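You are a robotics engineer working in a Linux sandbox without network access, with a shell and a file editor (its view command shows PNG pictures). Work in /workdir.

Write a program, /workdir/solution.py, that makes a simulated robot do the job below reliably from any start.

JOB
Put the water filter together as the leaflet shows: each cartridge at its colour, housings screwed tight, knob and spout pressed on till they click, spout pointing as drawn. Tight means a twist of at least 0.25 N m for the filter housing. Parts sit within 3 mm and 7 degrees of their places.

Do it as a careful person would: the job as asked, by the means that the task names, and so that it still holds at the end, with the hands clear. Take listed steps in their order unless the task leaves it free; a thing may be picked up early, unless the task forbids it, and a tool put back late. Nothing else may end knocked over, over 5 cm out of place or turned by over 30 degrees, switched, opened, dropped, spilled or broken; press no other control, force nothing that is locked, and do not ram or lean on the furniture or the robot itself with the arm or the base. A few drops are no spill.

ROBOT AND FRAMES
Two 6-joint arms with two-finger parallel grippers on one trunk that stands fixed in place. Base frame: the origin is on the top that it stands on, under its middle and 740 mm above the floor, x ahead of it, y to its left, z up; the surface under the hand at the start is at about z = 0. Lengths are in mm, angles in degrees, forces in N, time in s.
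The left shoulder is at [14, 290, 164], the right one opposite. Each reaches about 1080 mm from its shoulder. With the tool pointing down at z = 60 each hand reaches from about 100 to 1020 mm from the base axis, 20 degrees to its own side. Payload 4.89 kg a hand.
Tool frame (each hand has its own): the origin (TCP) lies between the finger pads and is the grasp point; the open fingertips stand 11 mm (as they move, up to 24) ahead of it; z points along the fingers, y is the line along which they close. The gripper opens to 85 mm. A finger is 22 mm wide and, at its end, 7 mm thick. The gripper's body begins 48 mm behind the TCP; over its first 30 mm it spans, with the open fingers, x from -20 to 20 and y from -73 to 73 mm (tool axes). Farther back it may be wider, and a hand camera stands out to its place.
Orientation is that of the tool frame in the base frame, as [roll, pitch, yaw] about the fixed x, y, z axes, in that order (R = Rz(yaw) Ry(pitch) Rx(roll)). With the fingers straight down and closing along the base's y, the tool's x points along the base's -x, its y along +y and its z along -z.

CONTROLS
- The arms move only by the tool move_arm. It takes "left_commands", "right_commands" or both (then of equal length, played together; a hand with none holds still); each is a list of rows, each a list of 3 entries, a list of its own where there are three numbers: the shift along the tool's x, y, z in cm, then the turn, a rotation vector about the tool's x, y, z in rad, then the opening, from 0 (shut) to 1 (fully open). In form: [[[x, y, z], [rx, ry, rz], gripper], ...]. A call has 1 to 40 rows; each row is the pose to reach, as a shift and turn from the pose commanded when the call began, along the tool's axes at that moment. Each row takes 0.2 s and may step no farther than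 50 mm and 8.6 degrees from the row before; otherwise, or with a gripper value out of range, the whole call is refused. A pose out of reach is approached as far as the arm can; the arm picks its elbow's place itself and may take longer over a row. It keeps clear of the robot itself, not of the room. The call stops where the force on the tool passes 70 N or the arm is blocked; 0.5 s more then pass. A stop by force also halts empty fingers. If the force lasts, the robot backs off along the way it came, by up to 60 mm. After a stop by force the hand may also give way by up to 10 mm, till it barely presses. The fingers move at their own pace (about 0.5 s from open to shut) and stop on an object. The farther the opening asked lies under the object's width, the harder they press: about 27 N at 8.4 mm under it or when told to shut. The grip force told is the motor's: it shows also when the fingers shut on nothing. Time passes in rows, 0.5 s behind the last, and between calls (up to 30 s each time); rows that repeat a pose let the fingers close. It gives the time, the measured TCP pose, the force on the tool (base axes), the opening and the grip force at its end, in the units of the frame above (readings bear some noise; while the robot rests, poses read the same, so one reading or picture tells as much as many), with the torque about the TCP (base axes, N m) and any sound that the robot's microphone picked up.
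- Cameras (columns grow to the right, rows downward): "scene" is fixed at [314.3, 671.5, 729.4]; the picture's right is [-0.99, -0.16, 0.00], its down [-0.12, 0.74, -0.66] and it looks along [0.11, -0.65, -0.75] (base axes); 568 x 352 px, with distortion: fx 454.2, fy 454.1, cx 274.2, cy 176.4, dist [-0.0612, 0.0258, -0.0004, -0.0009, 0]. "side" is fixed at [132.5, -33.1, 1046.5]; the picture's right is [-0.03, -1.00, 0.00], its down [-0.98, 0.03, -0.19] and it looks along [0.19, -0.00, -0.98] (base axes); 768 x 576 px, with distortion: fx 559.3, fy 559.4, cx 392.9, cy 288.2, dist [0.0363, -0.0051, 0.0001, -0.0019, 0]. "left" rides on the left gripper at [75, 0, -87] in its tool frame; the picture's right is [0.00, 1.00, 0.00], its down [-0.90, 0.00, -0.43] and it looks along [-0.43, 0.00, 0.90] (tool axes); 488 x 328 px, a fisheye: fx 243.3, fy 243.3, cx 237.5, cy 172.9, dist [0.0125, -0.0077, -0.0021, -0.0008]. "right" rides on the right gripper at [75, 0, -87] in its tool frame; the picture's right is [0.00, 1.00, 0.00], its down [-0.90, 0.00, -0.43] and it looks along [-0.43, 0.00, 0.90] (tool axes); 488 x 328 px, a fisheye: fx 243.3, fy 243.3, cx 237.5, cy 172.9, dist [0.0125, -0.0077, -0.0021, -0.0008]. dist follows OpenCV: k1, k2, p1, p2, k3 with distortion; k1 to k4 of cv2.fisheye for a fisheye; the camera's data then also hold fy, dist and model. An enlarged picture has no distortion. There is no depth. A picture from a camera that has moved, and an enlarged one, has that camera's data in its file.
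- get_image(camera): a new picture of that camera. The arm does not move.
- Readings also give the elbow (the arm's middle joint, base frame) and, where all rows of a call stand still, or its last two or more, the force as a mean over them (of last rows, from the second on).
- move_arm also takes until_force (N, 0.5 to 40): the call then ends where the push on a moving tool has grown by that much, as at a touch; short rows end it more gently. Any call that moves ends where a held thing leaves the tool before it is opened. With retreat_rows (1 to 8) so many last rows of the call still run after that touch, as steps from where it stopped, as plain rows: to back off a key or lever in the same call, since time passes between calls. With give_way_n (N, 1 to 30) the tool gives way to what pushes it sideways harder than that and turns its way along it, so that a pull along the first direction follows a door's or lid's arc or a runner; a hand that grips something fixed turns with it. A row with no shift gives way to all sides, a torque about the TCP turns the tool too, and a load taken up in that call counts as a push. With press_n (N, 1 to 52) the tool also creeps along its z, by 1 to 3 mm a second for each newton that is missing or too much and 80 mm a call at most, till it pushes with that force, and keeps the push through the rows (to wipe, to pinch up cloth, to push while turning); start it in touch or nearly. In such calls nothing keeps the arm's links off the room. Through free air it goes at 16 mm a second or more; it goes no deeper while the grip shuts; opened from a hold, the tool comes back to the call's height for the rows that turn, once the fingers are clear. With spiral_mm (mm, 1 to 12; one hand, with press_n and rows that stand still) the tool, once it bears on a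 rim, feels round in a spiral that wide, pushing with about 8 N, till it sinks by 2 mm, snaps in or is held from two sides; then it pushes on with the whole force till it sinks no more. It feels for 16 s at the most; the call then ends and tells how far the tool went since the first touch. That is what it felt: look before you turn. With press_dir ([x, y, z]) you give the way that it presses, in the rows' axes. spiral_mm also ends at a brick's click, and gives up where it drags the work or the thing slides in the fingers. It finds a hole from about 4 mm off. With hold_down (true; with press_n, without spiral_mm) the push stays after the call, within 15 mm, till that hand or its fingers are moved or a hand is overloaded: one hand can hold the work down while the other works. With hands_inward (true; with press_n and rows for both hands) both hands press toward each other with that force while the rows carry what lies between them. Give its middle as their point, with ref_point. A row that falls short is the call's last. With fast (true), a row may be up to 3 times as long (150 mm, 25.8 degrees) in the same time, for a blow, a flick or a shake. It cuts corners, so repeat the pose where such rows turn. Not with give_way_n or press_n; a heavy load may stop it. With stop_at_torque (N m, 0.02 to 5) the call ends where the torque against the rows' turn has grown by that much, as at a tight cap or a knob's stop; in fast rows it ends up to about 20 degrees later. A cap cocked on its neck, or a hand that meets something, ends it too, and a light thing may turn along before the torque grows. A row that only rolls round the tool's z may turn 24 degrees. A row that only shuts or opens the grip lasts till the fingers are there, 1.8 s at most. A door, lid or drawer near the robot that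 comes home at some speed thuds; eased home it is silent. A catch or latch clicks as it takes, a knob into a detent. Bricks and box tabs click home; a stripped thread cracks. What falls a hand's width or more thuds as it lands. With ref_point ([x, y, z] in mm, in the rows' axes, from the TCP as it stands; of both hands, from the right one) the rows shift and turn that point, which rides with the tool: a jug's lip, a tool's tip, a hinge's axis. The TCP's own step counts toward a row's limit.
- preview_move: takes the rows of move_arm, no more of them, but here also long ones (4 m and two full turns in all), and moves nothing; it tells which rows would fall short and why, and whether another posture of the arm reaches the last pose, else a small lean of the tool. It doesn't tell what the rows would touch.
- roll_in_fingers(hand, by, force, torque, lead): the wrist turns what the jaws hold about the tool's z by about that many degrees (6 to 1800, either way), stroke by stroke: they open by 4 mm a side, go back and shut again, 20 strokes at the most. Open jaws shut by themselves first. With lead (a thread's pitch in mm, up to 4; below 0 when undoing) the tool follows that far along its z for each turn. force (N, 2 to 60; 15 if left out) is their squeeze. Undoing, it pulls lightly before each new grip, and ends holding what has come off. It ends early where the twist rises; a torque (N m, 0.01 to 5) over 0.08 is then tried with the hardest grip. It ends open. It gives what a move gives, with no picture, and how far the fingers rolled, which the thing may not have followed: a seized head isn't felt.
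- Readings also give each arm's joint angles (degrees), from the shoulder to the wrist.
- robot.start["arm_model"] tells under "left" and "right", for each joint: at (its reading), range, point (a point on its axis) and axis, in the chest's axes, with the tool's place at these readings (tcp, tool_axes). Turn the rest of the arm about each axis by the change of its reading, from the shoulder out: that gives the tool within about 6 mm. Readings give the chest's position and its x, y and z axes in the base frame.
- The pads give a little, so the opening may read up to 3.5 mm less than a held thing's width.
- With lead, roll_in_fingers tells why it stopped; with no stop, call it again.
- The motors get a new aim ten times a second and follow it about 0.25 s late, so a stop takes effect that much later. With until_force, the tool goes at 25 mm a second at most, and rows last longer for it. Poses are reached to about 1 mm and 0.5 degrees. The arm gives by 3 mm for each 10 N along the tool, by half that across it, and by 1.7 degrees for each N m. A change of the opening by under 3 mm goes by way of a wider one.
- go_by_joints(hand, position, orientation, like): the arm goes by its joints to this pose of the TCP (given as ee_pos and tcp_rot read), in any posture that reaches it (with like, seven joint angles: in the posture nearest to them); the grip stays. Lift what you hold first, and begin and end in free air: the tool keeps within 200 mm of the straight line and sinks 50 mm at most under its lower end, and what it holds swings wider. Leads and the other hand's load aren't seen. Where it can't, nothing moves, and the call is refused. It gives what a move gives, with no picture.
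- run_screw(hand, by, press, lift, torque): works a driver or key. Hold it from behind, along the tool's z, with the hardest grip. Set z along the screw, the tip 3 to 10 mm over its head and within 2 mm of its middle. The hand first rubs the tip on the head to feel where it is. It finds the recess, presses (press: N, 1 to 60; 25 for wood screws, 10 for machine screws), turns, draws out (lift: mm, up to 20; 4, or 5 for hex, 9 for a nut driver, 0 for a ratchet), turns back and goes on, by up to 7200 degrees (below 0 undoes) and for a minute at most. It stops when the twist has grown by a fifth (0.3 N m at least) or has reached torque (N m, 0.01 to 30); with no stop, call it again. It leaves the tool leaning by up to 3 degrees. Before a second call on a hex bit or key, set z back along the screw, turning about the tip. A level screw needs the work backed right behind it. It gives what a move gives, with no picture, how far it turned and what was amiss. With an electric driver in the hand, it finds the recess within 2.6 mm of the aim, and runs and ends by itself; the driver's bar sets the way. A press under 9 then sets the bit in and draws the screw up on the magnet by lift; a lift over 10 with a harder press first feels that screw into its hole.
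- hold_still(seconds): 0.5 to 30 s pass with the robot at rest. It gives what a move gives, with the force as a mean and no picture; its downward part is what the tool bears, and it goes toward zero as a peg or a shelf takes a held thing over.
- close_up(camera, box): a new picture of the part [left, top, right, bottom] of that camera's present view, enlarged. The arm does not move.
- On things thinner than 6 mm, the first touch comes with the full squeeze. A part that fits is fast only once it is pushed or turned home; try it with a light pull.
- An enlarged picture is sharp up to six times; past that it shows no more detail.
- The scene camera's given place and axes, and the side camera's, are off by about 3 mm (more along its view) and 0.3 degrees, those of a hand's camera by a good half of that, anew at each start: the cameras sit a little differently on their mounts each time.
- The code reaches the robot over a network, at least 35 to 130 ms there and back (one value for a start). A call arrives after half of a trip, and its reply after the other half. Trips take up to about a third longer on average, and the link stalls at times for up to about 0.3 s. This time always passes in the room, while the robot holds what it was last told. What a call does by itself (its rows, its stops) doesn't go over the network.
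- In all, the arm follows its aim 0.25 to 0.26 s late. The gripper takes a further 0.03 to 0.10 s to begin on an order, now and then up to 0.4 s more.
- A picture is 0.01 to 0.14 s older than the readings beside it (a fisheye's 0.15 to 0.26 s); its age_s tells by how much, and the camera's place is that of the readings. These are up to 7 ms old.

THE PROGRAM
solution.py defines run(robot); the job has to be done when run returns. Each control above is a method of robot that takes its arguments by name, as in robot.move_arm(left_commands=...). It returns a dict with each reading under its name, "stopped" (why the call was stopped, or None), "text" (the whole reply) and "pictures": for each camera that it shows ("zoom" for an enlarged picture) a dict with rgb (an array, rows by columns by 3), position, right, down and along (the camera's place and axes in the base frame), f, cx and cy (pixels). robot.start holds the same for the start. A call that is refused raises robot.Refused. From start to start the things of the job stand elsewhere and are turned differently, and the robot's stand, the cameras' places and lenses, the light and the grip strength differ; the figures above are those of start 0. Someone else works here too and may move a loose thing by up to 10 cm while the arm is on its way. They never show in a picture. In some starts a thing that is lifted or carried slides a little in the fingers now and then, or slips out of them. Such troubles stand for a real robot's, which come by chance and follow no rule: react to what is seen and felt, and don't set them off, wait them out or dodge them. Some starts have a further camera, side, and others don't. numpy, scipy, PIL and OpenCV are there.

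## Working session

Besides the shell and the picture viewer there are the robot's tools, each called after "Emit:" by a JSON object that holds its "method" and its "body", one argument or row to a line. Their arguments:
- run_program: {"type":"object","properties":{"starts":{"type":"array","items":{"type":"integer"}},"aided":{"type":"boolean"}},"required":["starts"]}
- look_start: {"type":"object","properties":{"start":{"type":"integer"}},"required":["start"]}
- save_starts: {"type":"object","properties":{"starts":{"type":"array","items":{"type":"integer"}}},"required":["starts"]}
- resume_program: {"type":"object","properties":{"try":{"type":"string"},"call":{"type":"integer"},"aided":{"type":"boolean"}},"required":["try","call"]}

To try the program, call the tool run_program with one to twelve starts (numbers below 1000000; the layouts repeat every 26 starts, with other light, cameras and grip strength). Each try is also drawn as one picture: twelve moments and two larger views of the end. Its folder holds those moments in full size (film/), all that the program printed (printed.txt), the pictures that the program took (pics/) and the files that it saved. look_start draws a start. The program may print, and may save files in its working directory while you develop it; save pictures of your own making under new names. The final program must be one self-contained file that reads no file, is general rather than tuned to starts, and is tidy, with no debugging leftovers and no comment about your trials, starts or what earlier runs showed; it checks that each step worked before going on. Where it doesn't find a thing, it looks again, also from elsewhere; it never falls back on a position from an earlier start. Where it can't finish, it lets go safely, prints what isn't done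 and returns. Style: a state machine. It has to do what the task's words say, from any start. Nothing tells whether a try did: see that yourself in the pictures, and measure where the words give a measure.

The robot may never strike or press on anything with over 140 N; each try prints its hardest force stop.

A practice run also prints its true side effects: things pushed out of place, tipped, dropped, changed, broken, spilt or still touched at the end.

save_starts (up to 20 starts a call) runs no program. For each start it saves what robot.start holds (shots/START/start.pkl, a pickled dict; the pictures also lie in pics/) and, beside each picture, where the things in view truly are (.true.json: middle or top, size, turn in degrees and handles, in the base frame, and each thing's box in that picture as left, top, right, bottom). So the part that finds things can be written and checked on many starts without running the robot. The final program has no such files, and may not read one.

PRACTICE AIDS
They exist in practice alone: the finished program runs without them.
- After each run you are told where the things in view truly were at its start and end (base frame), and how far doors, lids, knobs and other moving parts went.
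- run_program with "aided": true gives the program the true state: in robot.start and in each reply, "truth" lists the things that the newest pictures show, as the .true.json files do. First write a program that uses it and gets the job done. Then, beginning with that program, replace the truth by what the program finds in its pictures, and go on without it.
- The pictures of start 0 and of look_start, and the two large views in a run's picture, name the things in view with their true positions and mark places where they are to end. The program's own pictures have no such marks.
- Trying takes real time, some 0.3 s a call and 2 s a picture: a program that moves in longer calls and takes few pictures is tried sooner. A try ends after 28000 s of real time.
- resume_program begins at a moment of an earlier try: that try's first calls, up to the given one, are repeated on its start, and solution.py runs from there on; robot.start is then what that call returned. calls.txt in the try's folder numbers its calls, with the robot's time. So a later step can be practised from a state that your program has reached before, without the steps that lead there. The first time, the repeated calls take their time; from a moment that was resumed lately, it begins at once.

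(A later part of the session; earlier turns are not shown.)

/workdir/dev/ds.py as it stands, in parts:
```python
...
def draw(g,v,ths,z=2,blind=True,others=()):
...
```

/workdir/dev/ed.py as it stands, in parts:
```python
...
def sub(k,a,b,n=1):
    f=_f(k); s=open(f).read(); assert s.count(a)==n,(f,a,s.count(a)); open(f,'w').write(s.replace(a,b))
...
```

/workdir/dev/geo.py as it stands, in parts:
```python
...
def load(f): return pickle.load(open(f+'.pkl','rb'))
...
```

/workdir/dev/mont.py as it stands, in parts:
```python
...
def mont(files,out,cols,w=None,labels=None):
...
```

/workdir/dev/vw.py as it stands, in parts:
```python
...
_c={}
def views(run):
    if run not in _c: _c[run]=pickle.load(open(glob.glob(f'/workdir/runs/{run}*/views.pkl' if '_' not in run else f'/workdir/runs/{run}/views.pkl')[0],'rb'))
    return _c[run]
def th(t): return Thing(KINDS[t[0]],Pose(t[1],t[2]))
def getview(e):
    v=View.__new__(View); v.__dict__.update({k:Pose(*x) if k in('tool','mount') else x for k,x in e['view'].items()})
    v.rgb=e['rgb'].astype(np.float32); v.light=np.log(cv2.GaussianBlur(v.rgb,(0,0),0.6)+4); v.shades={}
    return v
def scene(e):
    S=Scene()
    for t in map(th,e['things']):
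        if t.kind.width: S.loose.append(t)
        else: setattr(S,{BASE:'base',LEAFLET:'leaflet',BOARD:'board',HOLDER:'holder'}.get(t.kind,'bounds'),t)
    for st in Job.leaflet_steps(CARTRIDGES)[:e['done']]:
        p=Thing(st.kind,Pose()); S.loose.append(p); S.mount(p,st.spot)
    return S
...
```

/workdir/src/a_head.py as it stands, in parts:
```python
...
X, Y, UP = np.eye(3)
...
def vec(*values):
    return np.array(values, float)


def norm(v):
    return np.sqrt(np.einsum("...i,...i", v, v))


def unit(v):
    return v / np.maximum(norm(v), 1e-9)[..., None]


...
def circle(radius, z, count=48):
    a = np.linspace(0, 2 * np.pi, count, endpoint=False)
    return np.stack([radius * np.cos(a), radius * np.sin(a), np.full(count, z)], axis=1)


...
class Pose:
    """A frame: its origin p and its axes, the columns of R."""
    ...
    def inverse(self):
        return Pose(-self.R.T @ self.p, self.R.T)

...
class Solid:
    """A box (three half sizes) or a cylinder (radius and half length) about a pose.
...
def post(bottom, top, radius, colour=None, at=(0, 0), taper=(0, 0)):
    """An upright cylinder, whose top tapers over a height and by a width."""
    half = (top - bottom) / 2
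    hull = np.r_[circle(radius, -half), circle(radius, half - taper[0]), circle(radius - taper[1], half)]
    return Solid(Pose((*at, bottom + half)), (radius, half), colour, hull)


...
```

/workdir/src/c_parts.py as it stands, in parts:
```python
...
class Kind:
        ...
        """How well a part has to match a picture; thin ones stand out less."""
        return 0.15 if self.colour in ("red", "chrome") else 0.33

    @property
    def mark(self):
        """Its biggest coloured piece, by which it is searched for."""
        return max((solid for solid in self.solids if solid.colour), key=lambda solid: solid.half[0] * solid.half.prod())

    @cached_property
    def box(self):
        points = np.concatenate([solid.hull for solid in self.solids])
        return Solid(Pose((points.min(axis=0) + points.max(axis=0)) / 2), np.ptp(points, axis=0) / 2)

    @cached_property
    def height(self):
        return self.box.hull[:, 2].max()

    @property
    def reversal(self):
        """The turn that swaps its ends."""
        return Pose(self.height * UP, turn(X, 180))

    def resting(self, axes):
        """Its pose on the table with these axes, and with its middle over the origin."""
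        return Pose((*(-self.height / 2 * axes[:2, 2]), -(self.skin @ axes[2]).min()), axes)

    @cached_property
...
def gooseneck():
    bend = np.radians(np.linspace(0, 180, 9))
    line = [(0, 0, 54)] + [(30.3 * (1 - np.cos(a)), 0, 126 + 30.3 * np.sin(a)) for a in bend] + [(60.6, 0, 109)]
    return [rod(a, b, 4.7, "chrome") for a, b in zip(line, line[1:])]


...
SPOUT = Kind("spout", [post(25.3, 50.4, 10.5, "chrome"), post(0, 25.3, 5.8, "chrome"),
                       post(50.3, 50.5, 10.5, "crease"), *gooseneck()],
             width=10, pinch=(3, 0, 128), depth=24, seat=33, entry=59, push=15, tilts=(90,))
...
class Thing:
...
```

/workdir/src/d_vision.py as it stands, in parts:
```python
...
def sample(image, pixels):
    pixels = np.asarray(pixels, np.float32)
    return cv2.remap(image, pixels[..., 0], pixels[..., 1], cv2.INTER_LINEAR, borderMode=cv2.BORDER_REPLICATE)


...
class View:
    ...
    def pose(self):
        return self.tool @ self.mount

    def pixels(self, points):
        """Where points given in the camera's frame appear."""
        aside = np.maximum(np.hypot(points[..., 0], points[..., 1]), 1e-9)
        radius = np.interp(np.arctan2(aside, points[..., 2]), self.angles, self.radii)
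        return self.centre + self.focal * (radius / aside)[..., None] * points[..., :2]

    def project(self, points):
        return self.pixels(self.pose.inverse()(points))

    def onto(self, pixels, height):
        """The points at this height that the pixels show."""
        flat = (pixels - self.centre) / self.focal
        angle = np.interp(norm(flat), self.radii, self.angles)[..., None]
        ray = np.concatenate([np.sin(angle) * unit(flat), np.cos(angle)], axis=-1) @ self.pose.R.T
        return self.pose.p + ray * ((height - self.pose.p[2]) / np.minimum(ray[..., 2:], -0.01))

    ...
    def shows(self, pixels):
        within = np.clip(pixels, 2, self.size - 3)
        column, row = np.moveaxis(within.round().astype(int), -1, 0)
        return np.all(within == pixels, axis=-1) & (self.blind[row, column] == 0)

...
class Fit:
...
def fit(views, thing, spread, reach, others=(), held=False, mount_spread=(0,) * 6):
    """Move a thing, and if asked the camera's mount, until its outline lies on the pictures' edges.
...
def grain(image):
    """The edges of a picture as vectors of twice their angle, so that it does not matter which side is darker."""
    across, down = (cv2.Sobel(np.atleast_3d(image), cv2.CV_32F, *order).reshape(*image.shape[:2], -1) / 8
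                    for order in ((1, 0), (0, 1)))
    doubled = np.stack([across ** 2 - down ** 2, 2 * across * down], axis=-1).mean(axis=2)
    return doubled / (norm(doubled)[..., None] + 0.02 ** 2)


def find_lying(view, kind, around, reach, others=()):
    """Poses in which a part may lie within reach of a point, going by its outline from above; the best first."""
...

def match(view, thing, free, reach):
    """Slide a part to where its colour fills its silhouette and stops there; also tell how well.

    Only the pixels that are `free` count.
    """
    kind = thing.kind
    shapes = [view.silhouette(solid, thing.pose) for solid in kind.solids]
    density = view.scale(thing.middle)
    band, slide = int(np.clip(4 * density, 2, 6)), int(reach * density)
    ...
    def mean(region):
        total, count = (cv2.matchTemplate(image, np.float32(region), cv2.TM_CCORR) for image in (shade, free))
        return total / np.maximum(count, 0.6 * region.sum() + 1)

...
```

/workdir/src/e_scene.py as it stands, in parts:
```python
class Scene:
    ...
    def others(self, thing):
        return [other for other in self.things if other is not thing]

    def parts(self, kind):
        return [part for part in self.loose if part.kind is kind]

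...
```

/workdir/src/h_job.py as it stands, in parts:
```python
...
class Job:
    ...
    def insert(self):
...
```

```bash
cd /workdir && cat dev/sp.py dev/debug.py dev/x_drop.py dev/vw.py dev/build.sh
```

```text
from vw import *
import time
def spine(kind):
    rows = [(*solid.pose(z * UP), *solid.pose.axis, solid.half[0]) for solid in kind.solids if solid.colour == "chrome"
            for count in [round(solid.half[1] / 3)] for z in (np.arange(count) * 2 + 1 - count) * solid.half[1] / count]
    return np.hsplit(np.array(rows), (3, 6))
SPINE=spine(SPOUT)
PAR=dict(g=0.02,wmin=0.5,n=1500,keep=60,pre=0.35)
def edge_field(view, point, blur):
    key=(blur,PAR['g'],PAR['pre'])
    if key not in view.shades:
        density = view.scale(point)
        image=cv2.GaussianBlur(view.light, (0, 0), PAR['pre'] * density)
        across, down = (cv2.Sobel(image, cv2.CV_32F, *order) / 8 * density for order in ((1, 0), (0, 1)))
        doubled = np.stack([across ** 2 - down ** 2, 2 * across * down], axis=-1).mean(axis=2)
        field = doubled / (norm(doubled)[..., None] + PAR['g'] ** 2) * (view.blind == 0)[..., None]
        view.shades[key]=cv2.GaussianBlur(np.float32(field), (0, 0), blur * density)
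    return view.shades[key]
def scores(views, places, axes, blur):
    points, ways, radii = SPINE
    total = 0
    for view in views:
        edges = edge_field(view, places.mean(axis=0), blur)
        centres = view.pose.inverse()(places[:, None] + points @ axes.swapaxes(1, 2))
        aside = radii * unit(np.cross(ways @ axes.swapaxes(1, 2) @ view.pose.R, centres))
        sides = [view.pixels(centres + sign * aside) for sign in (1, -1)]
        x, y = np.moveaxis(unit(sides[0] - sides[1]), -1, 0)
        doubled = np.stack([x * x - y * y, 2 * x * y], axis=-1)
        a, b = ((sample(edges, side) * doubled).sum(axis=-1) * view.shows(side) for side in sides)
        total = total + ((1-PAR['wmin'])*(a + b)/2 + PAR['wmin']*np.minimum(a, b)).mean(axis=1)
    return total/len(views)
def anneal(views, guesses, schedule=((8,2),(6,2),(5,1.5),(4,1.5),(3,1),(2,1),(1.5,0.7),(1,0.7))):
    rng = np.random.default_rng(0)
    middle = SPINE[0].mean(axis=0); skin=SPOUT.skin
    places, axes = np.array([g.p for g in guesses]), np.array([g.R for g in guesses])
    for spread, blur in schedule:
        picks = rng.integers(len(places), size=PAR['n'])
        amount = spread * rng.random((len(picks), 1))**.5
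        turned = axes[picks] @ Rotation.from_rotvec(rng.normal(size=(len(picks), 3)) * amount * (0.8, 0.8, 2.5), degrees=True).as_matrix()
        moved = places[picks] + (axes[picks] - turned) @ middle + rng.normal(size=(len(picks), 3)) * amount
        places, axes = np.r_[places, moved], np.r_[axes, turned]
        lowest = (places[:, 2:] + axes[:, 2] @ skin.T).min(axis=1)
        places[:,2] += np.clip(lowest, 0, 32) - lowest
        s = scores(views, places, axes, blur)
        best = np.argsort(-s)[:PAR['keep']]
        places, axes = places[best], axes[best]
    return s[best[0]], Pose(places[0], axes[0])
def tr(e): return next((t for t in e['truth'] if t['name']=='filter spout'),None)
def cases():
    import os
    if os.path.exists('/tmp/spc.pkl'): return pickle.load(open('/tmp/spc.pkl','rb'))
    out=[]
    for s in (1,2,4,6,7,10,15,21,23):
        run=f'026_start{s}'; V=views(run); seen=[]
        for i,e in enumerate(V):
            if e['state']=='inspect' and V[i-3]['state']=='inspect' and V[i-4]['state']!='inspect' and tr(e):
                T=tr(e); P=[t for t in e['things'] if t[0]=='spout'][0]
                if norm(th(P).pose((27.5,0,81))-T['centre'])<40: out.append((run,i,[V[i-2],e],T))
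        _c.clear()
    pickle.dump(out,open('/tmp/spc.pkl','wb')); return out
from vw import _c
if __name__=='__main__':
    for a in sys.argv[2:]: k,v=a.split('='); PAR[k]=eval(v)
    for run,i,es,T in cases()[int(sys.argv[1])::2]:
        Z=[getview(e) for e in es]; S=scene(es[1]); part=S.parts(SPOUT)[0]; O=S.others(part); t0=time.time()
        g=find_lying(Z[1],SPOUT,part.middle,40,O)[:12]; t1=time.time()
        s,P=anneal(Z,g); t2=time.time()
        f=fit(Z,Thing(SPOUT,P),(2,2,2,2,2,4),2.5,O)
        print(run,i,'score %.2f err %.1f | fit sup %.2f ev %.0f err %s tilt %.0f/%d  %.1f+%.1fs'%(s,norm(P((27.5,0,81))-T['centre']),f.support,f.evidence,(f.pose((27.5,0,81))-T['centre']).round(1),f.pose.tilt,T['tilt'],t1-t0,t2-t1),flush=True)


import pickle as _pickle, time as _time, traceback as _tb
np.set_printoptions(precision=1, suppress=True, linewidth=200)
_LOG = open('log.txt', 'w'); _VIEWS = []; _S = dict(t0=_time.time(), job=None, state='', n=0, truth=[])
_PEND = []
def _log(*a):
    if _PEND: print(*max(_PEND, key=lambda p: p[1])[2], '(%d)' % len(_PEND), file=_LOG); _PEND.clear()
    if a: print(*a, file=_LOG, flush=True)
_STD = ('time_s', 'left_', 'right_', 'chest ', 'left joints', 'right joints')
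_call = Rig.call
def _dcall(self, control, **kw):
    _S['n'] += 1
    try: r = _call(self, control, **kw)
    except self.robot.Refused as e:
        _log('   #%d REFUSED' % _S['n'], control, str(e)[:200]); raise
    if r.get('truth'): _S['truth'] = r['truth']
    ex = ' | '.join(l for l in r['text'].split('\n') if not l.startswith(_STD)).replace("the force on the tool changed by as much as was asked; the commanded pose now lies on the row's line, as far along as the tool got", 'touch')
    opts = {k: v for k, v in kw.items() if not k.endswith('commands') and k != 'press_dir'}
    if control in ('move_arm', 'roll_in_fingers', 'hold_still'):
        k = kw.get('hand') or ('left' if 'left_commands' in kw else 'right')
        _log('   #%d %s%d' % (_S['n'], k[0], len(kw.get(k + '_commands', ''))), opts or '', r[k + '_ee_pos'], r[k + '_tcp_rot'], 'F', r[k + '_ft_force'], 'Mz', r[k + '_moment'][2], 'gap', r[k + '_finger_gap'], ex[:400])
    elif control == 'preview_move' and 'every row' not in r['text']: _log('   #%d preview' % _S['n'], ex[:300])
    return r
Rig.call = _dcall
_look = Arm.look
def _dlook(self, box=None):
    _S['truth'] = []
    v = _look(self, box); J = _S['job']; v.index = len(_VIEWS)
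    ser = lambda t: (t.kind.name, t.pose.p.copy(), t.pose.R.copy())
    _VIEWS.append(dict(state=_S['state'], side=self.side, call=_S['n'], done=11 - len(J.steps), rgb=v.rgb.astype(np.uint8), truth=_S['truth'],
        view={k: (x.p, x.R) if isinstance(x, Pose) else x for k, x in v.__dict__.items() if k not in ('rgb', 'light', 'shades')},
        things=[ser(t) for t in J.scene.things], load=self.load and ser(self.load), fits=[]))
    _log('   #%d look %d' % (_S['n'], v.index))
    return v
Arm.look = _dlook
def _note(v, kind, guess, f, held, extra=''):
    P = v.tool @ f.pose if held else f.pose
    _VIEWS[v.index]['fits'].append((kind.name, P.p, P.R, f.support, held))
    key = {'yellow': 'sediment', 'black': 'carbon', 'green': 'mineral'}.get(kind.name.split()[0], kind.name)
    mid = P((27.5, 0, 81) if kind is SPOUT else (0, 8.5, 32) if key == 'base' else (0, 0, kind.height / 2))
    tr = [t for t in _VIEWS[v.index]['truth'] if t['name'].replace('cartridge', '').strip().endswith(key)]
    t = min(tr, key=lambda t: norm(mid - t['centre']), default=None)
    if _S['state'] != 'survey' or f.support > .3 and kind.width:
        if _PEND and _PEND[0][0] != (kind.name, extra[:1]): _log()
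        _PEND.append(((kind.name, extra[:1]), f.support, ('     fit v%d %s%s sup %.2f ev %.0f at %s moved %s turned %.1f' % (v.index, kind.name, ' HELD' * held, f.support, f.evidence, P.p, f.pose.p - guess.p, turn_angle(f.pose.R @ guess.R.T)),
         'err %s tilt %.1f/%s' % (mid - t['centre'], P.tilt, t['tilt']) if t else '', extra)))
_fit, _best_fit = fit, best_fit
def fit(views, thing, spread, reach, others=(), held=False, **kw):
    f = _fit(views, thing, spread, reach, others, held, **kw)
    if not _S.get('quiet'): _note(views[-1], thing.kind, thing.pose, f, held, 'mount %s' % f.mount_error.p if kw else '')
    return f
def best_fit(views, kind, guesses, spread, reach, others=(), held=False):
    _S['quiet'] = True; f = _best_fit(views, kind, guesses, spread, reach, others, held); _S['quiet'] = False
    _note(views[-1], kind, guesses[0], f, held); return f
_hd = has_hole
def has_hole(v, end, r):
    d = _hd(v, end, r); _log('     hole v%d %d' % (v.index, d)); return d
def _wrap(name):
    inner = getattr(Job, name)
    def state(self):
        _S['state'] = name
        _log('%s %s t=%.0f real=%.0f #%d' % (name.upper(), '[%d %s sb%s]' % (11 - len(self.steps), self.step.kind.name, self.step.setbacks) if self.steps else '', self.rig.reply['time_s'], _time.time() - _S['t0'], _S['n']))
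        try: out = inner(self)
        except Exception as e:
            _log('!!!', name, type(e).__name__, e); raise
        if name == 'survey': _log('     scene', '; '.join('%s%s %s' % (t.kind.name[:9], ' LYING' * int(t.is_lying), t.pose.p.round()) for t in self.scene.things[1:]))
        if name == 'inspect': _log('     parts', '; '.join('%s tilt %.0f axis %.0f' % (t.middle.round(), t.pose.tilt, heading(t.pose.axis)) for t in self.scene.parts(self.step.kind)))
        if name == 'choose' and out is State.AIM: _log('     grasp', self.arm.side, self.grip.goal.name, 'slant %.0f cost %.0f' % (slant(self.grip.tool), self.grip.cost), self.grip.tool.p)
        return out
    setattr(Job, name, state)
for _s in State:
    if _s is not State.END: _wrap(_s.name.lower())
def run(robot):
    J = _S['job'] = Job(robot)
    try:
        if '_setup' in globals(): _setup(J)
        J.run()
    except Exception: _log(_tb.format_exc()); print(_tb.format_exc()[-600:])
    finally:
        _pickle.dump(_VIEWS, open('views.pkl', 'wb')); print('t', J.rig.reply['time_s'], 'real', round(_time.time() - _S['t0']), 'calls', _S['n'])


def _setup(J):
    import zlib
    rng = np.random.default_rng(zlib.crc32(J.rig.robot.start['pictures']['scene']['rgb'].tobytes()) + _SALT)
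    plan = _PLANS[rng.integers(len(_PLANS))]
    def steps(c):
        S = {'s': [Step(SEAL, n) for n in NECKS], 'c': [Step(*p) for p in zip(c, NECKS)], 'h': [Step(HOUSING, n) for n in NECKS],
             'k': [Step(KNOB, STEM)], 'p': [Step(SPOUT, SOCKET)]}
        return [s for k in plan for s in S[k.lower()]]
    Job.leaflet_steps = staticmethod(steps); J.steps = steps(CARTRIDGES)
    complete = J.scene.complete; ALL = [SEAL] * 3 + CARTRIDGES + [HOUSING] * 3 + [KNOB, SPOUT]
    J.scene.complete = lambda views, kinds: complete(views, kinds if J.arm.is_calibrated or J.arm.other.is_calibrated else ALL)
    letter = lambda k: 'S' if k is SEAL else 'H' if k is HOUSING else 'K' if k is KNOB else 'P' if k is SPOUT else 'C'
    done = []; follow = Arm.follow; print('plan', plan); _S['plan'] = plan
    def follow2(arm, poses):
        if not arm.load or done.count(id(J.step)) >= (_DROPS if J.step.kind is SPOUT else 1) or letter(J.step.kind) not in plan or J.holds_tube: return follow(arm, poses)
        done.append(id(J.step)); _KEEP.append(J.step)
        k = 0 if rng.random() < (0.25 if J.step.kind is SPOUT else 0.55) else int(rng.integers(1, len(poses) + 1))
        if k: follow(arm, poses[:k])
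        a = rng.uniform(0, 6.3); tip = rng.uniform(4, 16) if J.step.kind is not KNOB else rng.uniform(10, 32)
        arm.glide(Pose(arm.aim.p, turn(vec(np.cos(a), np.sin(a), 0), tip) @ arm.aim.R))
        _log('DROP', J.step.kind.name, 'at', arm.held[0].pose.p, 'row', k, 'of', len(poses)); print('DROP', J.step.kind.name, arm.held[0].pose.p.round())
        arm.opening = arm.load.kind.width + 8
        arm.rig.call('move_arm', **arm.rows([arm.aim] * 3, arm.opening))
        arm.load = None; J.scene.upset = True; arm.track()
        raise Setback('dropped on purpose')
    Arm.follow = follow2
_KEEP = []
from ds import *
load_src(globals()); G=globals()
KINDS={k.name:k for k in [BASE,LEAFLET,BOARD,HOLDER,SEAL,*CARTRIDGES,HOUSING,KNOB,SPOUT,SURROUNDINGS,UNSEEN]}
_c={}
def views(run):
    if run not in _c: _c[run]=pickle.load(open(glob.glob(f'/workdir/runs/{run}*/views.pkl' if '_' not in run else f'/workdir/runs/{run}/views.pkl')[0],'rb'))
    return _c[run]
def th(t): return Thing(KINDS[t[0]],Pose(t[1],t[2]))
def getview(e):
    v=View.__new__(View); v.__dict__.update({k:Pose(*x) if k in('tool','mount') else x for k,x in e['view'].items()})
    v.rgb=e['rgb'].astype(np.float32); v.light=np.log(cv2.GaussianBlur(v.rgb,(0,0),0.6)+4); v.shades={}
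    return v
def scene(e):
    S=Scene()
    for t in map(th,e['things']):
        if t.kind.width: S.loose.append(t)
        else: setattr(S,{BASE:'base',LEAFLET:'leaflet',BOARD:'board',HOLDER:'holder'}.get(t.kind,'bounds'),t)
    for st in Job.leaflet_steps(CARTRIDGES)[:e['done']]:
        p=Thing(st.kind,Pose()); S.loose.append(p); S.mount(p,st.spot)
    return S
if __name__=='__main__':
    ims=[];lab=[]
    for a in sys.argv[3:]:
        run,i=a.split(':'); e=views(run)[int(i)]; v=getview(e); best={}
        for f in e['fits']:
            if f[3]>=best.get(f[0],(0,0,0,-1))[3]: best[f[0]]=f
        ims.append(draw(G,v,[th(f) for f in best.values()] if not i.startswith('+') else [])); lab.append(f"{a} {e['state']}")
    mont(ims,'/tmp/m.png',int(sys.argv[1]),int(sys.argv[2]),lab)
#!/bin/bash
# usage: dev/build.sh [extra files]
cd /workdir; cat src/*.py "$@" > solution.py; python3 -m py_compile solution.py && wc -l solution.py
python3 /workdir/dev/names.py
```

```bash
cd /workdir && for s in 1 2 4 6 7 10 15 21 23; do echo "== $s"; grep -E "^(!!!|DROP)|HELD" runs/026_start$s/log.txt | grep -vE "housing|knob" | cut -c1-150 | head -14; done
```

```text
== 1
DROP spout at [ 481.  -194.    75.3] row 3 of 5
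!!! carry Setback dropped on purpose
     fit v46 spout HELD sup 0.37 ev 63 at [ 422.1 -109.5   75.9] moved [-2.6  0.2  5.2] turned 3.7 err [-1.9  0.5 -0.2] tilt 3.6/1  (1)
!!! align Setback the spout is not to be made out in the fingers
     fit v48 spout HELD sup 0.35 ev 62 at [ 422.8 -106.6   74. ] moved [-2.4  0.6  5.3] turned 3.3 err [-2.   0.7 -0. ] tilt 3.3/1  (1)
!!! align Setback the spout is not to be made out in the fingers
     fit v52 spout HELD sup 0.56 ev 71 at [ 418.  -104.4   72.9] moved [-3.4  1.  10.9] turned 8.8 err [-0.9 -1.3 -2.8] tilt 8.9/1  (1)
     fit v54 spout HELD sup 0.54 ev 87 at [ 428.2 -112.2   75.4] moved [ 0.3  0.2 -0.8] turned 0.4 err [ 0.4 -1.7 -2.4] tilt 0.3/8  (1)
!!! insert Setback the spout does not find its seat
     fit v56 spout HELD sup 0.40 ev 61 at [ 427.2 -106.6   75.4] moved [-3.  -1.6  1.5] turned 3.3 err [-2.6  0.6 -5.1] tilt 3.1/7  (1)
!!! align Setback the spout is not to be made out in the fingers
     fit v58 spout HELD sup 0.56 ev 69 at [ 428.6 -110.3   79.5] moved [-3.5 -1.  -0.7] turned 2.1 err [-3.4  0.4 -2.9] tilt 1.7/8  (1)
     fit v60 spout HELD sup 0.56 ev 87 at [ 428.9 -111.7   75.3] moved [-0.   0.3  0. ] turned 0.3 err [-2.8  0.3 -3.7] tilt 0.1/9  (1)
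!!! insert Setback the spout does not find its seat
== 2
DROP spout at [ 470.7 -131.    72.8] row 3 of 7
!!! carry Setback dropped on purpose
     fit v85 spout HELD sup 0.63 ev 49 at [421.9  -9.2  74.8] moved [-1.2  0.2  2.9] turned 1.0 err [-1.1  0.7  1. ] tilt 0.8/5  (1)
     fit v87 spout HELD sup 0.62 ev 49 at [423.5  -8.4  74.2] moved [-1.3  0.4  2.3] turned 0.9 err [-2.7  2.1  1.2] tilt 0.4/4  (1)
     fit v89 spout HELD sup 0.63 ev 61 at [417.9  -5.8  77.3] moved [-4.7  0.5  8.4] turned 6.1 err [-3.   1.8  2.3] tilt 5.9/4  (1)
     fit v91 spout HELD sup 0.52 ev 65 at [427.2 -10.2  74.5] moved [ 0.6 -0.  -1. ] turned 0.8 err [-2.8  2.7  2.7] tilt 0.7/2  (1)
!!! release TypeError slice indices must be integers or None or have an __index__ method
== 4
!!! grasp Setback the fingers met something on their way to the spout
!!! trace Setback no spout is to be seen
!!! shove Setback no hand can reach the spout
!!! grasp Setback the fingers did not close on the spout
!!! inspect Setback the spout is not where it seemed to be
!!! trace Setback no spout is to be seen
!!! inspect Setback the spout is not where it seemed to be
!!! inspect Setback the spout is not where it seemed to be
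!!! inspect Setback the spout is not where it seemed to be
!!! inspect Setback the spout is not where it seemed to be
!!! trace Setback no spout is to be seen
== 6
DROP spout at [ 370.1 -182.1   69.7] row 0 of 20
!!! carry Setback dropped on purpose
!!! inspect Setback the spout is not where it seemed to be
!!! aim Setback the spout is not where it was seen
!!! aim Setback the spout is not where it was seen
     fit v87 spout HELD sup 0.60 ev 94 at [345.2 -53.4  70.6] moved [-5.2 -0.5 16.7] turned 11.1 err [ 1.8 -0.4 -2.7] tilt 10.8/1  (1)
     fit v89 spout HELD sup 0.60 ev 91 at [326.2 -57.9  74.7] moved [ 0.1 -0.1 -0.3] turned 0.6 err [-0.   0.  -2.4] tilt 0.4/12  (1)
!!! release TypeError slice indices must be integers or None or have an __index__ method
== 7
DROP spout at [ 526.  -160.8   69.7] row 0 of 5
!!! carry Setback dropped on purpose
     fit v46 spout HELD sup 0.49 ev 81 at [447.2  38.8  71.4] moved [-7.2 -1.5 17.8] turned 11.2 err [ 7.1 -1.  -2.6] tilt 11.1/2  (1)
     fit v48 spout HELD sup 0.46 ev 74 at [436.4  41.9  79. ] moved [-9.7  0.6  3.4] turned 6.1 err [ 7.  -0.8  1.4] tilt 6.3/12  (1)
     fit v50 spout HELD sup 0.51 ev 92 at [417.7  41.6  70.2] moved [ 9.5  0.  -3. ] turned 9.2 err [11.2 -1.  -4.8] tilt 9.1/19  (1)
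     fit v52 spout HELD sup 0.47 ev 80 at [426.7  42.1  74.7] moved [-0.4 -0.1  0.8] turned 0.2 err [12.9 -0.2 -3.2] tilt 0.5/10  (1)
!!! release TypeError slice indices must be integers or None or have an __index__ method
== 10
DROP spout at [ 425.5 -135.5   75.9] row 5 of 6
!!! carry Setback dropped on purpose
!!! inspect Setback the spout is not where it seemed to be
!!! inspect Setback the spout is not where it seemed to be
!!! trace Setback no spout is to be seen
!!! trace Setback no spout is to be seen
!!! shove Setback no hand can reach the spout
!!! inspect Setback the spout is not where it seemed to be
!!! aim Setback the spout is not where it was seen
!!! inspect Setback the spout is not where it seemed to be
!!! shove Setback no hand can reach the spout
!!! trace Setback no spout is to be seen
!!! trace Setback no spout is to be seen
!!! aim Setback the spout is not where it was seen
== 15
DROP spout at [413.6 -73.1  71.3] row 3 of 6
!!! carry Setback dropped on purpose
     fit v40 spout HELD sup 0.49 ev 92 at [328.6  -6.9  73.1] moved [1.1 0.1 1.5] turned 2.3 err [9.7 3.6 0. ] tilt 2.2/13  (1)
     fit v42 spout HELD sup 0.40 ev 77 at [325.3  -8.1  75.2] moved [ 0.5  0.2 -2.4] turned 4.2 err [12.8  4.6  0.5] tilt 4.4/11  (1)
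!!! align Setback the spout is not to be made out in the fingers
     fit v44 spout HELD sup 0.52 ev 90 at [328.5  -7.7  74.2] moved [ 0.2  0.3 -0.6] turned 1.9 err [12.1  4.3 -0.1] tilt 2.2/11  (1)
     fit v46 spout HELD sup 0.54 ev 96 at [329.6  -8.3  73.1] moved [-0.5 -0.   1.8] turned 2.9 err [9.4 3.9 0.4] tilt 2.7/9  (1)
     fit v48 spout HELD sup 0.54 ev 95 at [328.6  -8.9  74.2] moved [ 0.2 -0.  -0.6] turned 1.1 err [10.4  3.5  0.1] tilt 0.9/12  (1)
!!! release TypeError slice indices must be integers or None or have an __index__ method
== 21
DROP spout at [318.6 -70.8  75.9] row 5 of 5
!!! carry Setback dropped on purpose
!!! shove Setback no hand can reach the spout
     fit v47 spout HELD sup 0.25 ev 58 at [320.9 -64.3  74. ] moved [ 4.3  2.  -5.8] turned 5.6 err [ 2.2 15.  -2.9] tilt 5.2/12  (1)
!!! align Setback the spout is not to be made out in the fingers
     fit v49 spout HELD sup 0.26 ev 59 at [321.4 -64.7  75. ] moved [ 4.1  1.9 -5.3] turned 5.2 err [ 2.8 14.3 -2.8] tilt 5.0/12  (1)
!!! align Setback the spout is not to be made out in the fingers
     fit v52 spout HELD sup 0.33 ev 58 at [318.8 -77.7  73.5] moved [ 11.7   1.2 -17.8] turned 15.5 err [ 3.4 14.8 -6.1] tilt 15.6/13  (1)
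!!! align Setback the spout is not to be made out in the fingers
     fit v54 spout HELD sup 0.34 ev 62 at [320.5 -76.5  73. ] moved [ 11.6   1.1 -17.5] turned 15.2 err [ 3.  14.6 -5.5] tilt 15.3/13  (1)
!!! align Setback the spout is not to be made out in the fingers
     fit v56 spout HELD sup 0.23 ev 60 at [322.4 -63.   73.7] moved [ 4.2  1.9 -5.6] turned 5.5 err [ 2.6 14.9 -3.4] tilt 5.5/13  (1)
!!! align Setback the spout is not to be made out in the fingers
     fit v59 spout HELD sup 0.35 ev 59 at [319.7 -81.7  73.7] moved [ 13.7   1.  -22.2] turned 16.6 err [ 1.9 11.2 -6.2] tilt 16.7/13  (1)
== 23
DROP spout at [369.7 -69.5  77.3] row 6 of 6
!!! carry Setback dropped on purpose
!!! inspect Setback the spout is not where it seemed to be
!!! aim Setback the spout is not where it was seen
!!! aim Setback the spout is not where it was seen
     fit v92 spout HELD sup 0.66 ev 88 at [378.8 -58.7  74.7] moved [ 0.6 -0.1  0.1] turned 2.6 err [5.3 0.8 0.6] tilt 3.0/2  (1)
     fit v94 spout HELD sup 0.61 ev 90 at [389.4 -56.2  73.9] moved [-4.1 -0.8 10.3] turned 7.7 err [ 5.2  0.6 -1.8] tilt 7.5/5  (1)
     fit v96 spout HELD sup 0.60 ev 87 at [376.9 -58.8  74.4] moved [ 0.5 -0.  -1. ] turned 1.2 err [ 6.1  1.  -1.6] tilt 1.5/3  (1)
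     fit v98 spout HELD sup 0.61 ev 93 at [378.3 -57.9  74.4] moved [-0.3  0.   0.7] turned 0.3 err [ 6.3  1.1 -1.7] tilt 0.3/2  (1)
!!! insert Setback the spout does not find its seat
     fit v100 spout HELD sup 0.56 ev 85 at [380.3 -58.   75.4] moved [-3.2  0.5  1.6] turned 2.4 err [ 1.  -1.3 -2.6] tilt 1.9/2  (1)
!!! insert Setback the spout does not find its seat
     fit v104 spout HELD sup 0.59 ev 81 at [387.  -56.   73.6] moved [-4.6 -0.2  6.3] turned 3.6 err [-1.3 -3.3 -4.4] tilt 3.2/2  (1)
     fit v106 spout HELD sup 0.55 ev 71 at [379.3 -57.3  73.7] moved [-0.1  0.1  0.4] turned 1.3 err [ 0.2 -3.  -4.2] tilt 1.4/2  (1)
```

```bash
cd /workdir && export OMP_NUM_THREADS=1 && python3 dev/vw.py 4 400 026_start1:46 026_start2:85 026_start6:87 026_start7:46 026_start15:40 026_start21:47 026_start23:92 026_start23:91
```

```text
(no output)
```

View /tmp/m.png

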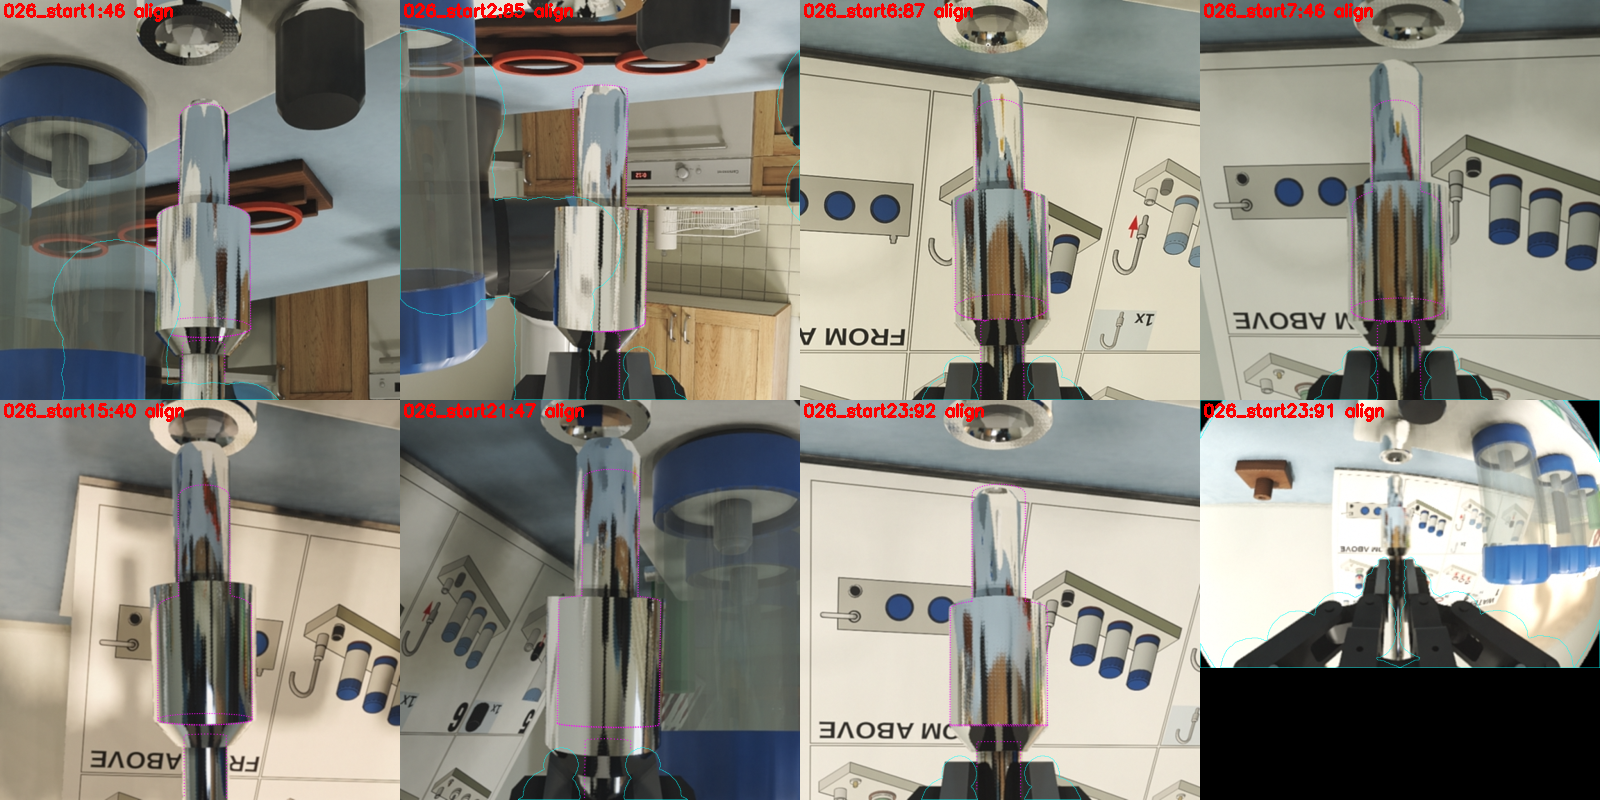

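```bash
cd /workdir && cat dev/ed.py && cp -r src /tmp/src_026 && python3 - <<'E'
import sys; sys.path.insert(0,'/workdir/dev')
from ed import *
sub('c','''                       post(50.3, 50.5, 10.5, "crease"), *gooseneck()],''','''                       Solid(Pose((0, 0, 53)), (5, 2.6), "crease", np.r_[circle(10.5, -2.6), circle(5, 2.6)]),
                       *gooseneck()],''')
sub('c','''    @cached_property
    def skin(self):
        """Points on''','''    @cached_property
    def spine(self):
        """Points along the axes of its chrome pieces, with the directions and the radii there."""
        rows = [(*solid.pose(z * UP), *solid.pose.axis, solid.half[0])
                for solid in self.solids if solid.colour == "chrome"
                for z in np.linspace(-1, 1, 2 * round(solid.half[1] * solid.half[0] ** 0.5 / 6.5) + 1)[1::2] * solid.half[1]]
        return np.hsplit(np.array(rows), (3, 6))

    @cached_property
    def skin(self):
        """Points on''')
sub('d','''def match(view, thing, free, reach):''','''def flank_scores(views, fields, places, axes):
    """For rows of the spout's places and axes: how well both flanks of its tube lie on edges, from 0 to 1."""
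    points, ways, radii = SPOUT.spine
    total = seen = 0
    for view, field in zip(views, fields):
        centres = view.pose.inverse()(places[:, None] + points @ axes.swapaxes(1, 2))
        aside = radii * unit(np.cross(ways @ axes.swapaxes(1, 2) @ view.pose.R, centres))
        flanks = [view.pixels(centres + sign * aside) for sign in (1, -1)]
        x, y = np.moveaxis(unit(flanks[0] - flanks[1]), -1, 0)
        a, b = ((sample(field, flank) * np.stack([x * x - y * y, 2 * x * y], axis=-1)).sum(axis=-1) for flank in flanks)
        shown = view.shows(flanks[0]) & view.shows(flanks[1])
        total, seen = total + (shown * (a + b + 2 * np.minimum(a, b)) / 4).sum(axis=1), seen + shown.mean(axis=1)
    return total / len(points) / np.maximum(seen, 0.85 * len(views))


def settle_spout(views, guesses, shifts, turns, heights=(-np.inf, np.inf)):
    """The best score and pose of the spout, found by ever smaller random changes to the best poses so far.

    It rolls about its own axis, shifts and turns along the rows of `shifts` and `turns`, and its lowest point
    stays between the `heights`.
    """
    random, middle = np.random.default_rng(0), SPOUT.spine[0].mean(axis=0)
    places, axes = np.array([pose.p for pose in guesses]), np.array([pose.R for pose in guesses])
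    scales = [view.scale(guesses[0](middle)) for view in views]
    grains = [grain(scale * cv2.GaussianBlur(view.light, (0, 0), 0.35 * scale)) * (view.blind == 0)[..., None]
              for view, scale in zip(views, scales)]
    for spread in (8, 6, 5, 4, 3, 2, 1.5, 1):
        picks = random.integers(len(places), size=1500)
        shift, tip, roll = random.normal(size=(3, len(picks), 3)) * spread * random.random((len(picks), 1)) ** 0.5
        turned = Rotation.from_rotvec(np.radians(tip @ turns + 2.5 * roll[:, :1] * axes[picks, :, 2])).as_matrix()
        turned = turned @ axes[picks]
        moved = places[picks] + (axes[picks] - turned) @ middle + shift @ shifts
        places, axes = np.r_[places, moved], np.r_[axes, turned]
        lowest = (places[:, 2:] + axes[:, 2] @ SPOUT.skin.T).min(axis=1)
        places[:, 2] += np.clip(lowest, *heights) - lowest
        fields = [cv2.GaussianBlur(image, (0, 0), (0.45 + spread / 5) * scale) for image, scale in zip(grains, scales)]
        scores = flank_scores(views, fields, places, axes)
        best = np.argsort(-scores)[:60]
        places, axes = places[best], axes[best]
    return scores.max(), Pose(places[0], axes[0])


def match(view, thing, free, reach):''')
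E
cat > dev/sp3.py <<'E'
from vw import *
import time, os
from vw import _c
def tr(e): return next((t for t in e['truth'] if t['name']=='filter spout'),None)
def cases():
    if os.path.exists('/tmp/spd.pkl'): return pickle.load(open('/tmp/spd.pkl','rb'))
    out=dict(held=[],trace=[],aim=[],inspect=[])
    for s in (1,2,4,6,7,10,15,21,23):
        run=f'026_start{s}'; V=views(run); last=None; n=0
        for i,e in enumerate(V):
            last=tr(e) or last
            if e['view']['is_fisheye']: continue
            if e['state']=='align' and e['load'][0]=='spout' and n<3: out['held'].append((run,i,[e],last)); n+=1
            if e['state']=='trace' and sum(c[0]==run for c in out['trace'])<6: out['trace'].append((run,i,[e],last))
            if e['state']=='aim' and e['done']>=10: out['aim'].append((run,i,[e],last))
            if e['state']=='inspect' and V[i-3]['state']=='inspect' and V[i-4]['state']!='inspect' and last and e['done']>=10: out['inspect'].append((run,i,[V[i-2],e],last))
        _c.clear()
    pickle.dump(out,open('/tmp/spd.pkl','wb')); return out
def terr(P,T): return P((27.5,0,81))-T['centre']
if __name__=='__main__':
    C=cases(); print({k:len(v) for k,v in C.items()}, len(SPOUT.spine[0]))
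    mode=sys.argv[1]; ims=[]; lab=[]
    for run,i,es,T in C[mode][int(sys.argv[2])::2]:
        Z=[getview(e) for e in es]; e=es[-1]; S=scene(e); t0=time.time()
        if mode=='held':
            tool=Z[0].tool; L=tool@th(e['load']).pose
            s,P=settle_spout(Z,[L],tool.R.T*vec(1,.15,1)[:,None],tool.R.T*vec(.2,1,.2)[:,None])
            f=fit(Z,Thing(SPOUT,tool.inverse()@P),(2,.5,2,2,2,1),3,held=True); Q=tool@f.pose
            print(run,i,'score %.2f tilt %.0f | sup %.2f ev %.0f err %s tilt %.1f/%d foot %s %.1fs'%(s,P.tilt,f.support,f.evidence,terr(Q,T).round(1),Q.tilt,T['tilt'],Q.p.round(1),time.time()-t0),flush=True)
            ims.append(draw(G,Z[0],[Thing(SPOUT,Q)])); lab.append(f'{run}:{i}')
        if mode=='inspect':
            part=S.parts(SPOUT)[0]; O=S.others(part)
            s,P=settle_spout(Z,find_lying(Z[1],SPOUT,part.middle,40,O)[:12],np.eye(3),.8*np.eye(3),(0,32))
            f=fit(Z,Thing(SPOUT,P),(2,2,2,2,2,4),2.5,O)
            print(run,i,'was off %.0f score %.2f err %.1f | fit sup %.2f ev %.0f err %s tilt %.0f/%d  %.1fs'%(norm(terr(part.pose,T)),s,norm(terr(P,T)),f.support,f.evidence,terr(f.pose,T).round(1),f.pose.tilt,T['tilt'],time.time()-t0),flush=True)
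        if mode=='trace':
            v=Z[0]; place=v.onto(v.size/2,30)*(1,1,0); O=S.things
            g=find_lying(v,SPOUT,place,140,O)[:12]; t1=time.time()
            s,P=settle_spout(Z,g,np.eye(3),.8*np.eye(3),(0,32))
            f=fit(Z,Thing(SPOUT,P),(2,2,2,2,2,4),2.5,O)
            print(run,i,'true off %.0f shows %d | score %.2f err %.0f sup %.2f ev %.0f  %.1f+%.1fs'%(norm((T['centre']-place)[:2]),v.shows(v.project(vec(*T['centre']))),s,norm(terr(P,T)),f.support,f.evidence,t1-t0,time.time()-t1),flush=True)
    if ims: mont(ims[:8],'/tmp/m%s.png'%sys.argv[2],4,400,lab[:8])
E
export OMP_NUM_THREADS=1; python3 dev/sp3.py held 0 > /tmp/a.txt; python3 dev/sp3.py held 1 >> /tmp/a.txt; sort /tmp/a.txt
```

```text
import glob
def _f(k): return glob.glob(f'/workdir/src/{k}_*.py')[0] if len(k)==1 else k
def sub(k,a,b,n=1):
    f=_f(k); s=open(f).read(); assert s.count(a)==n,(f,a,s.count(a)); open(f,'w').write(s.replace(a,b))
def span(k,a,b,new):
    """replace from a up to (not including) b"""
    f=_f(k); s=open(f).read(); assert s.count(a)==1,(f,a,s.count(a)); i=s.index(a); j=s.index(b,i+1) if b else len(s); open(f,'w').write(s[:i]+new+s[j:])
{'held': 20, 'trace': 40, 'aim': 22, 'inspect': 32} 42
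{'held': 20, 'trace': 40, 'aim': 22, 'inspect': 32} 42Traceback (most recent call last):
  File "/workdir/dev/sp3.py", line 27, in <module>
    s,P=settle_spout(Z,[L],tool.R.T*vec(1,.15,1)[:,None],tool.R.T*vec(.2,1,.2)[:,None])
        ~~~~~~~~~~~~^^^^^^^^^^^^^^^^^^^^^^^^^^^^^^^^^^^^^^^^^^^^^^^^^^^^^^^^^^^^^^^^^^^
  File "/workdir/src/d_vision.py", line 352, in settle_spout
    grains = [grain(scale * cv2.GaussianBlur(view.light, (0, 0), 0.35 * scale)) * (view.blind == 0)[..., None]
              ~~~~~^^^^^^^^^^^^^^^^^^^^^^^^^^^^^^^^^^^^^^^^^^^^^^^^^^^^^^^^^^^^
  File "/workdir/src/d_vision.py", line 302, in grain
    across, down = (cv2.Sobel(np.atleast_3d(image), cv2.CV_32F, *order).reshape(*image.shape[:2], -1) / 8
    ^^^^^^^^^^^^
  File "/workdir/src/d_vision.py", line 302, in <genexpr>
    across, down = (cv2.Sobel(np.atleast_3d(image), cv2.CV_32F, *order).reshape(*image.shape[:2], -1) / 8
                    ~~~~~~~~~^^^^^^^^^^^^^^^^^^^^^^^^^^^^^^^^^^^^^^^^^^
cv2.error: OpenCV(4.12.0) /io/opencv/modules/imgproc/src/filter.simd.hpp:3096: error: (-213:The function/feature is not implemented) Unsupported combination of buffer format (=22), and destination format (=21) in function 'getLinearColumnFilter'

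Traceback (most recent call last):
  File "/workdir/dev/sp3.py", line 27, in <module>
    s,P=settle_spout(Z,[L],tool.R.T*vec(1,.15,1)[:,None],tool.R.T*vec(.2,1,.2)[:,None])
        ~~~~~~~~~~~~^^^^^^^^^^^^^^^^^^^^^^^^^^^^^^^^^^^^^^^^^^^^^^^^^^^^^^^^^^^^^^^^^^^
  File "/workdir/src/d_vision.py", line 352, in settle_spout
    grains = [grain(scale * cv2.GaussianBlur(view.light, (0, 0), 0.35 * scale)) * (view.blind == 0)[..., None]
              ~~~~~^^^^^^^^^^^^^^^^^^^^^^^^^^^^^^^^^^^^^^^^^^^^^^^^^^^^^^^^^^^^
  File "/workdir/src/d_vision.py", line 302, in grain
    across, down = (cv2.Sobel(np.atleast_3d(image), cv2.CV_32F, *order).reshape(*image.shape[:2], -1) / 8
    ^^^^^^^^^^^^
  File "/workdir/src/d_vision.py", line 302, in <genexpr>
    across, down = (cv2.Sobel(np.atleast_3d(image), cv2.CV_32F, *order).reshape(*image.shape[:2], -1) / 8
                    ~~~~~~~~~^^^^^^^^^^^^^^^^^^^^^^^^^^^^^^^^^^^^^^^^^^
cv2.error: OpenCV(4.12.0) /io/opencv/modules/imgproc/src/filter.simd.hpp:3096: error: (-213:The function/feature is not implemented) Unsupported combination of buffer format (=22), and destination format (=21) in function 'getLinearColumnFilter'
```

```bash
cd /workdir && python3 - <<'E'
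import sys; sys.path.insert(0,'/workdir/dev')
from ed import *
sub('d','''    scales = [view.scale(guesses[0](middle)) for view in views]''','''    scales = [float(view.scale(guesses[0](middle))) for view in views]''')
E
export OMP_NUM_THREADS=1; python3 dev/sp3.py held 0 > /tmp/a.txt & python3 dev/sp3.py held 1 > /tmp/b.txt; wait; sort /tmp/a.txt /tmp/b.txt
```

```text
026_start1 46 score 0.22 tilt 29 | sup 0.21 ev 22 err [-24.7  24.8 -28.7] tilt 28.8/1 foot [371.9 -57.   60.8] 0.5s
026_start1 48 score 0.23 tilt 30 | sup 0.35 ev 21 err [-23.2  23.8 -32.5] tilt 30.6/1 foot [370.9 -53.4  56.9] 0.5s
026_start1 52 score 0.21 tilt 15 | sup 0.18 ev 17 err [-22.5  24.9 -25.1] tilt 15.9/1 foot [379.5 -66.2  55.5] 0.5s
026_start15 40 score 0.44 tilt 36 | sup 0.21 ev 33 err [ 32.8  11.7 -31. ] tilt 36.8/13 foot [399.4  13.1  51.4] 0.6s
026_start15 42 score 0.44 tilt 45 | sup 0.29 ev 31 err [ 25.6  11.4 -16.8] tilt 45.0/11 foot [397.2   9.9  70.2] 0.6s
026_start15 44 score 0.46 tilt 46 | sup 0.31 ev 22 err [ 28.9  10.7 -24.1] tilt 46.1/11 foot [403.6  13.7  66.6] 0.5s
026_start2 85 score 0.16 tilt 9 | sup 0.25 ev 14 err [-25.4  17.4  -6.3] tilt 9.1/5 foot [377.4  17.6  72.5] 0.5s
026_start2 87 score 0.17 tilt 5 | sup 0.29 ev 24 err [-35.8  20.1  -1.2] tilt 5.9/4 foot [392.4  10.5  72.2] 0.5s
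026_start2 89 score 0.17 tilt 4 | sup 0.29 ev 21 err [-21.4  21.1  -2.1] tilt 3.7/4 foot [393.4   9.7  71.9] 0.5s
026_start21 47 score 0.32 tilt 31 | sup 0.32 ev 47 err [ 10.2  37.5 -32.2] tilt 30.7/12 foot [339.5  13.6  59.7] 0.5s
026_start21 49 score 0.32 tilt 46 | sup 0.38 ev 26 err [  8.7  34.7 -31.1] tilt 46.4/12 foot [335.9  26.7  73.9] 0.5s
026_start21 52 score 0.27 tilt 21 | sup 0.17 ev 21 err [11.2 24.6 -8.4] tilt 22.1/13 foot [323.5 -62.8  68.8] 0.5s
026_start23 92 score 0.31 tilt 27 | sup 0.37 ev 43 err [ 18.2   5.  -16.7] tilt 27.1/2 foot [431.1 -46.2  64.8] 0.5s
026_start23 94 score 0.32 tilt 6 | sup 0.41 ev 58 err [17.7  4.7 -8.2] tilt 6.7/5 foot [396.8 -54.   66.8] 0.6s
026_start23 96 score 0.34 tilt 39 | sup 0.27 ev 29 err [  8.3   4.7 -19.4] tilt 39.1/3 foot [439.6 -42.7  81.1] 0.6s
026_start6 87 score 0.37 tilt 12 | sup 0.35 ev 36 err [ 28.    8.4 -18.7] tilt 12.5/1 foot [385.1 -45.3  57. ] 0.5s
026_start6 89 score 0.43 tilt 36 | sup 0.50 ev 56 err [ 28.7   7.3 -27.3] tilt 36.1/12 foot [395.4 -42.6  60.7] 0.5s
026_start7 46 score 0.38 tilt 33 | sup 0.39 ev 45 err [ 35.2  -2.2 -29.4] tilt 32.2/2 foot [499.2  37.1  53.3] 0.5s
026_start7 48 score 0.37 tilt 26 | sup 0.27 ev 39 err [ 34.6   0.2 -34.9] tilt 26.5/12 foot [486.7  39.8  47.7] 0.5s
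026_start7 50 score 0.40 tilt 25 | sup 0.31 ev 21 err [ 38.3  -1.2 -32.7] tilt 25.4/19 foot [492.6  37.5  48.1] 0.5s
{'held': 20, 'trace': 40, 'aim': 22, 'inspect': 32} 42
{'held': 20, 'trace': 40, 'aim': 22, 'inspect': 32} 42
```

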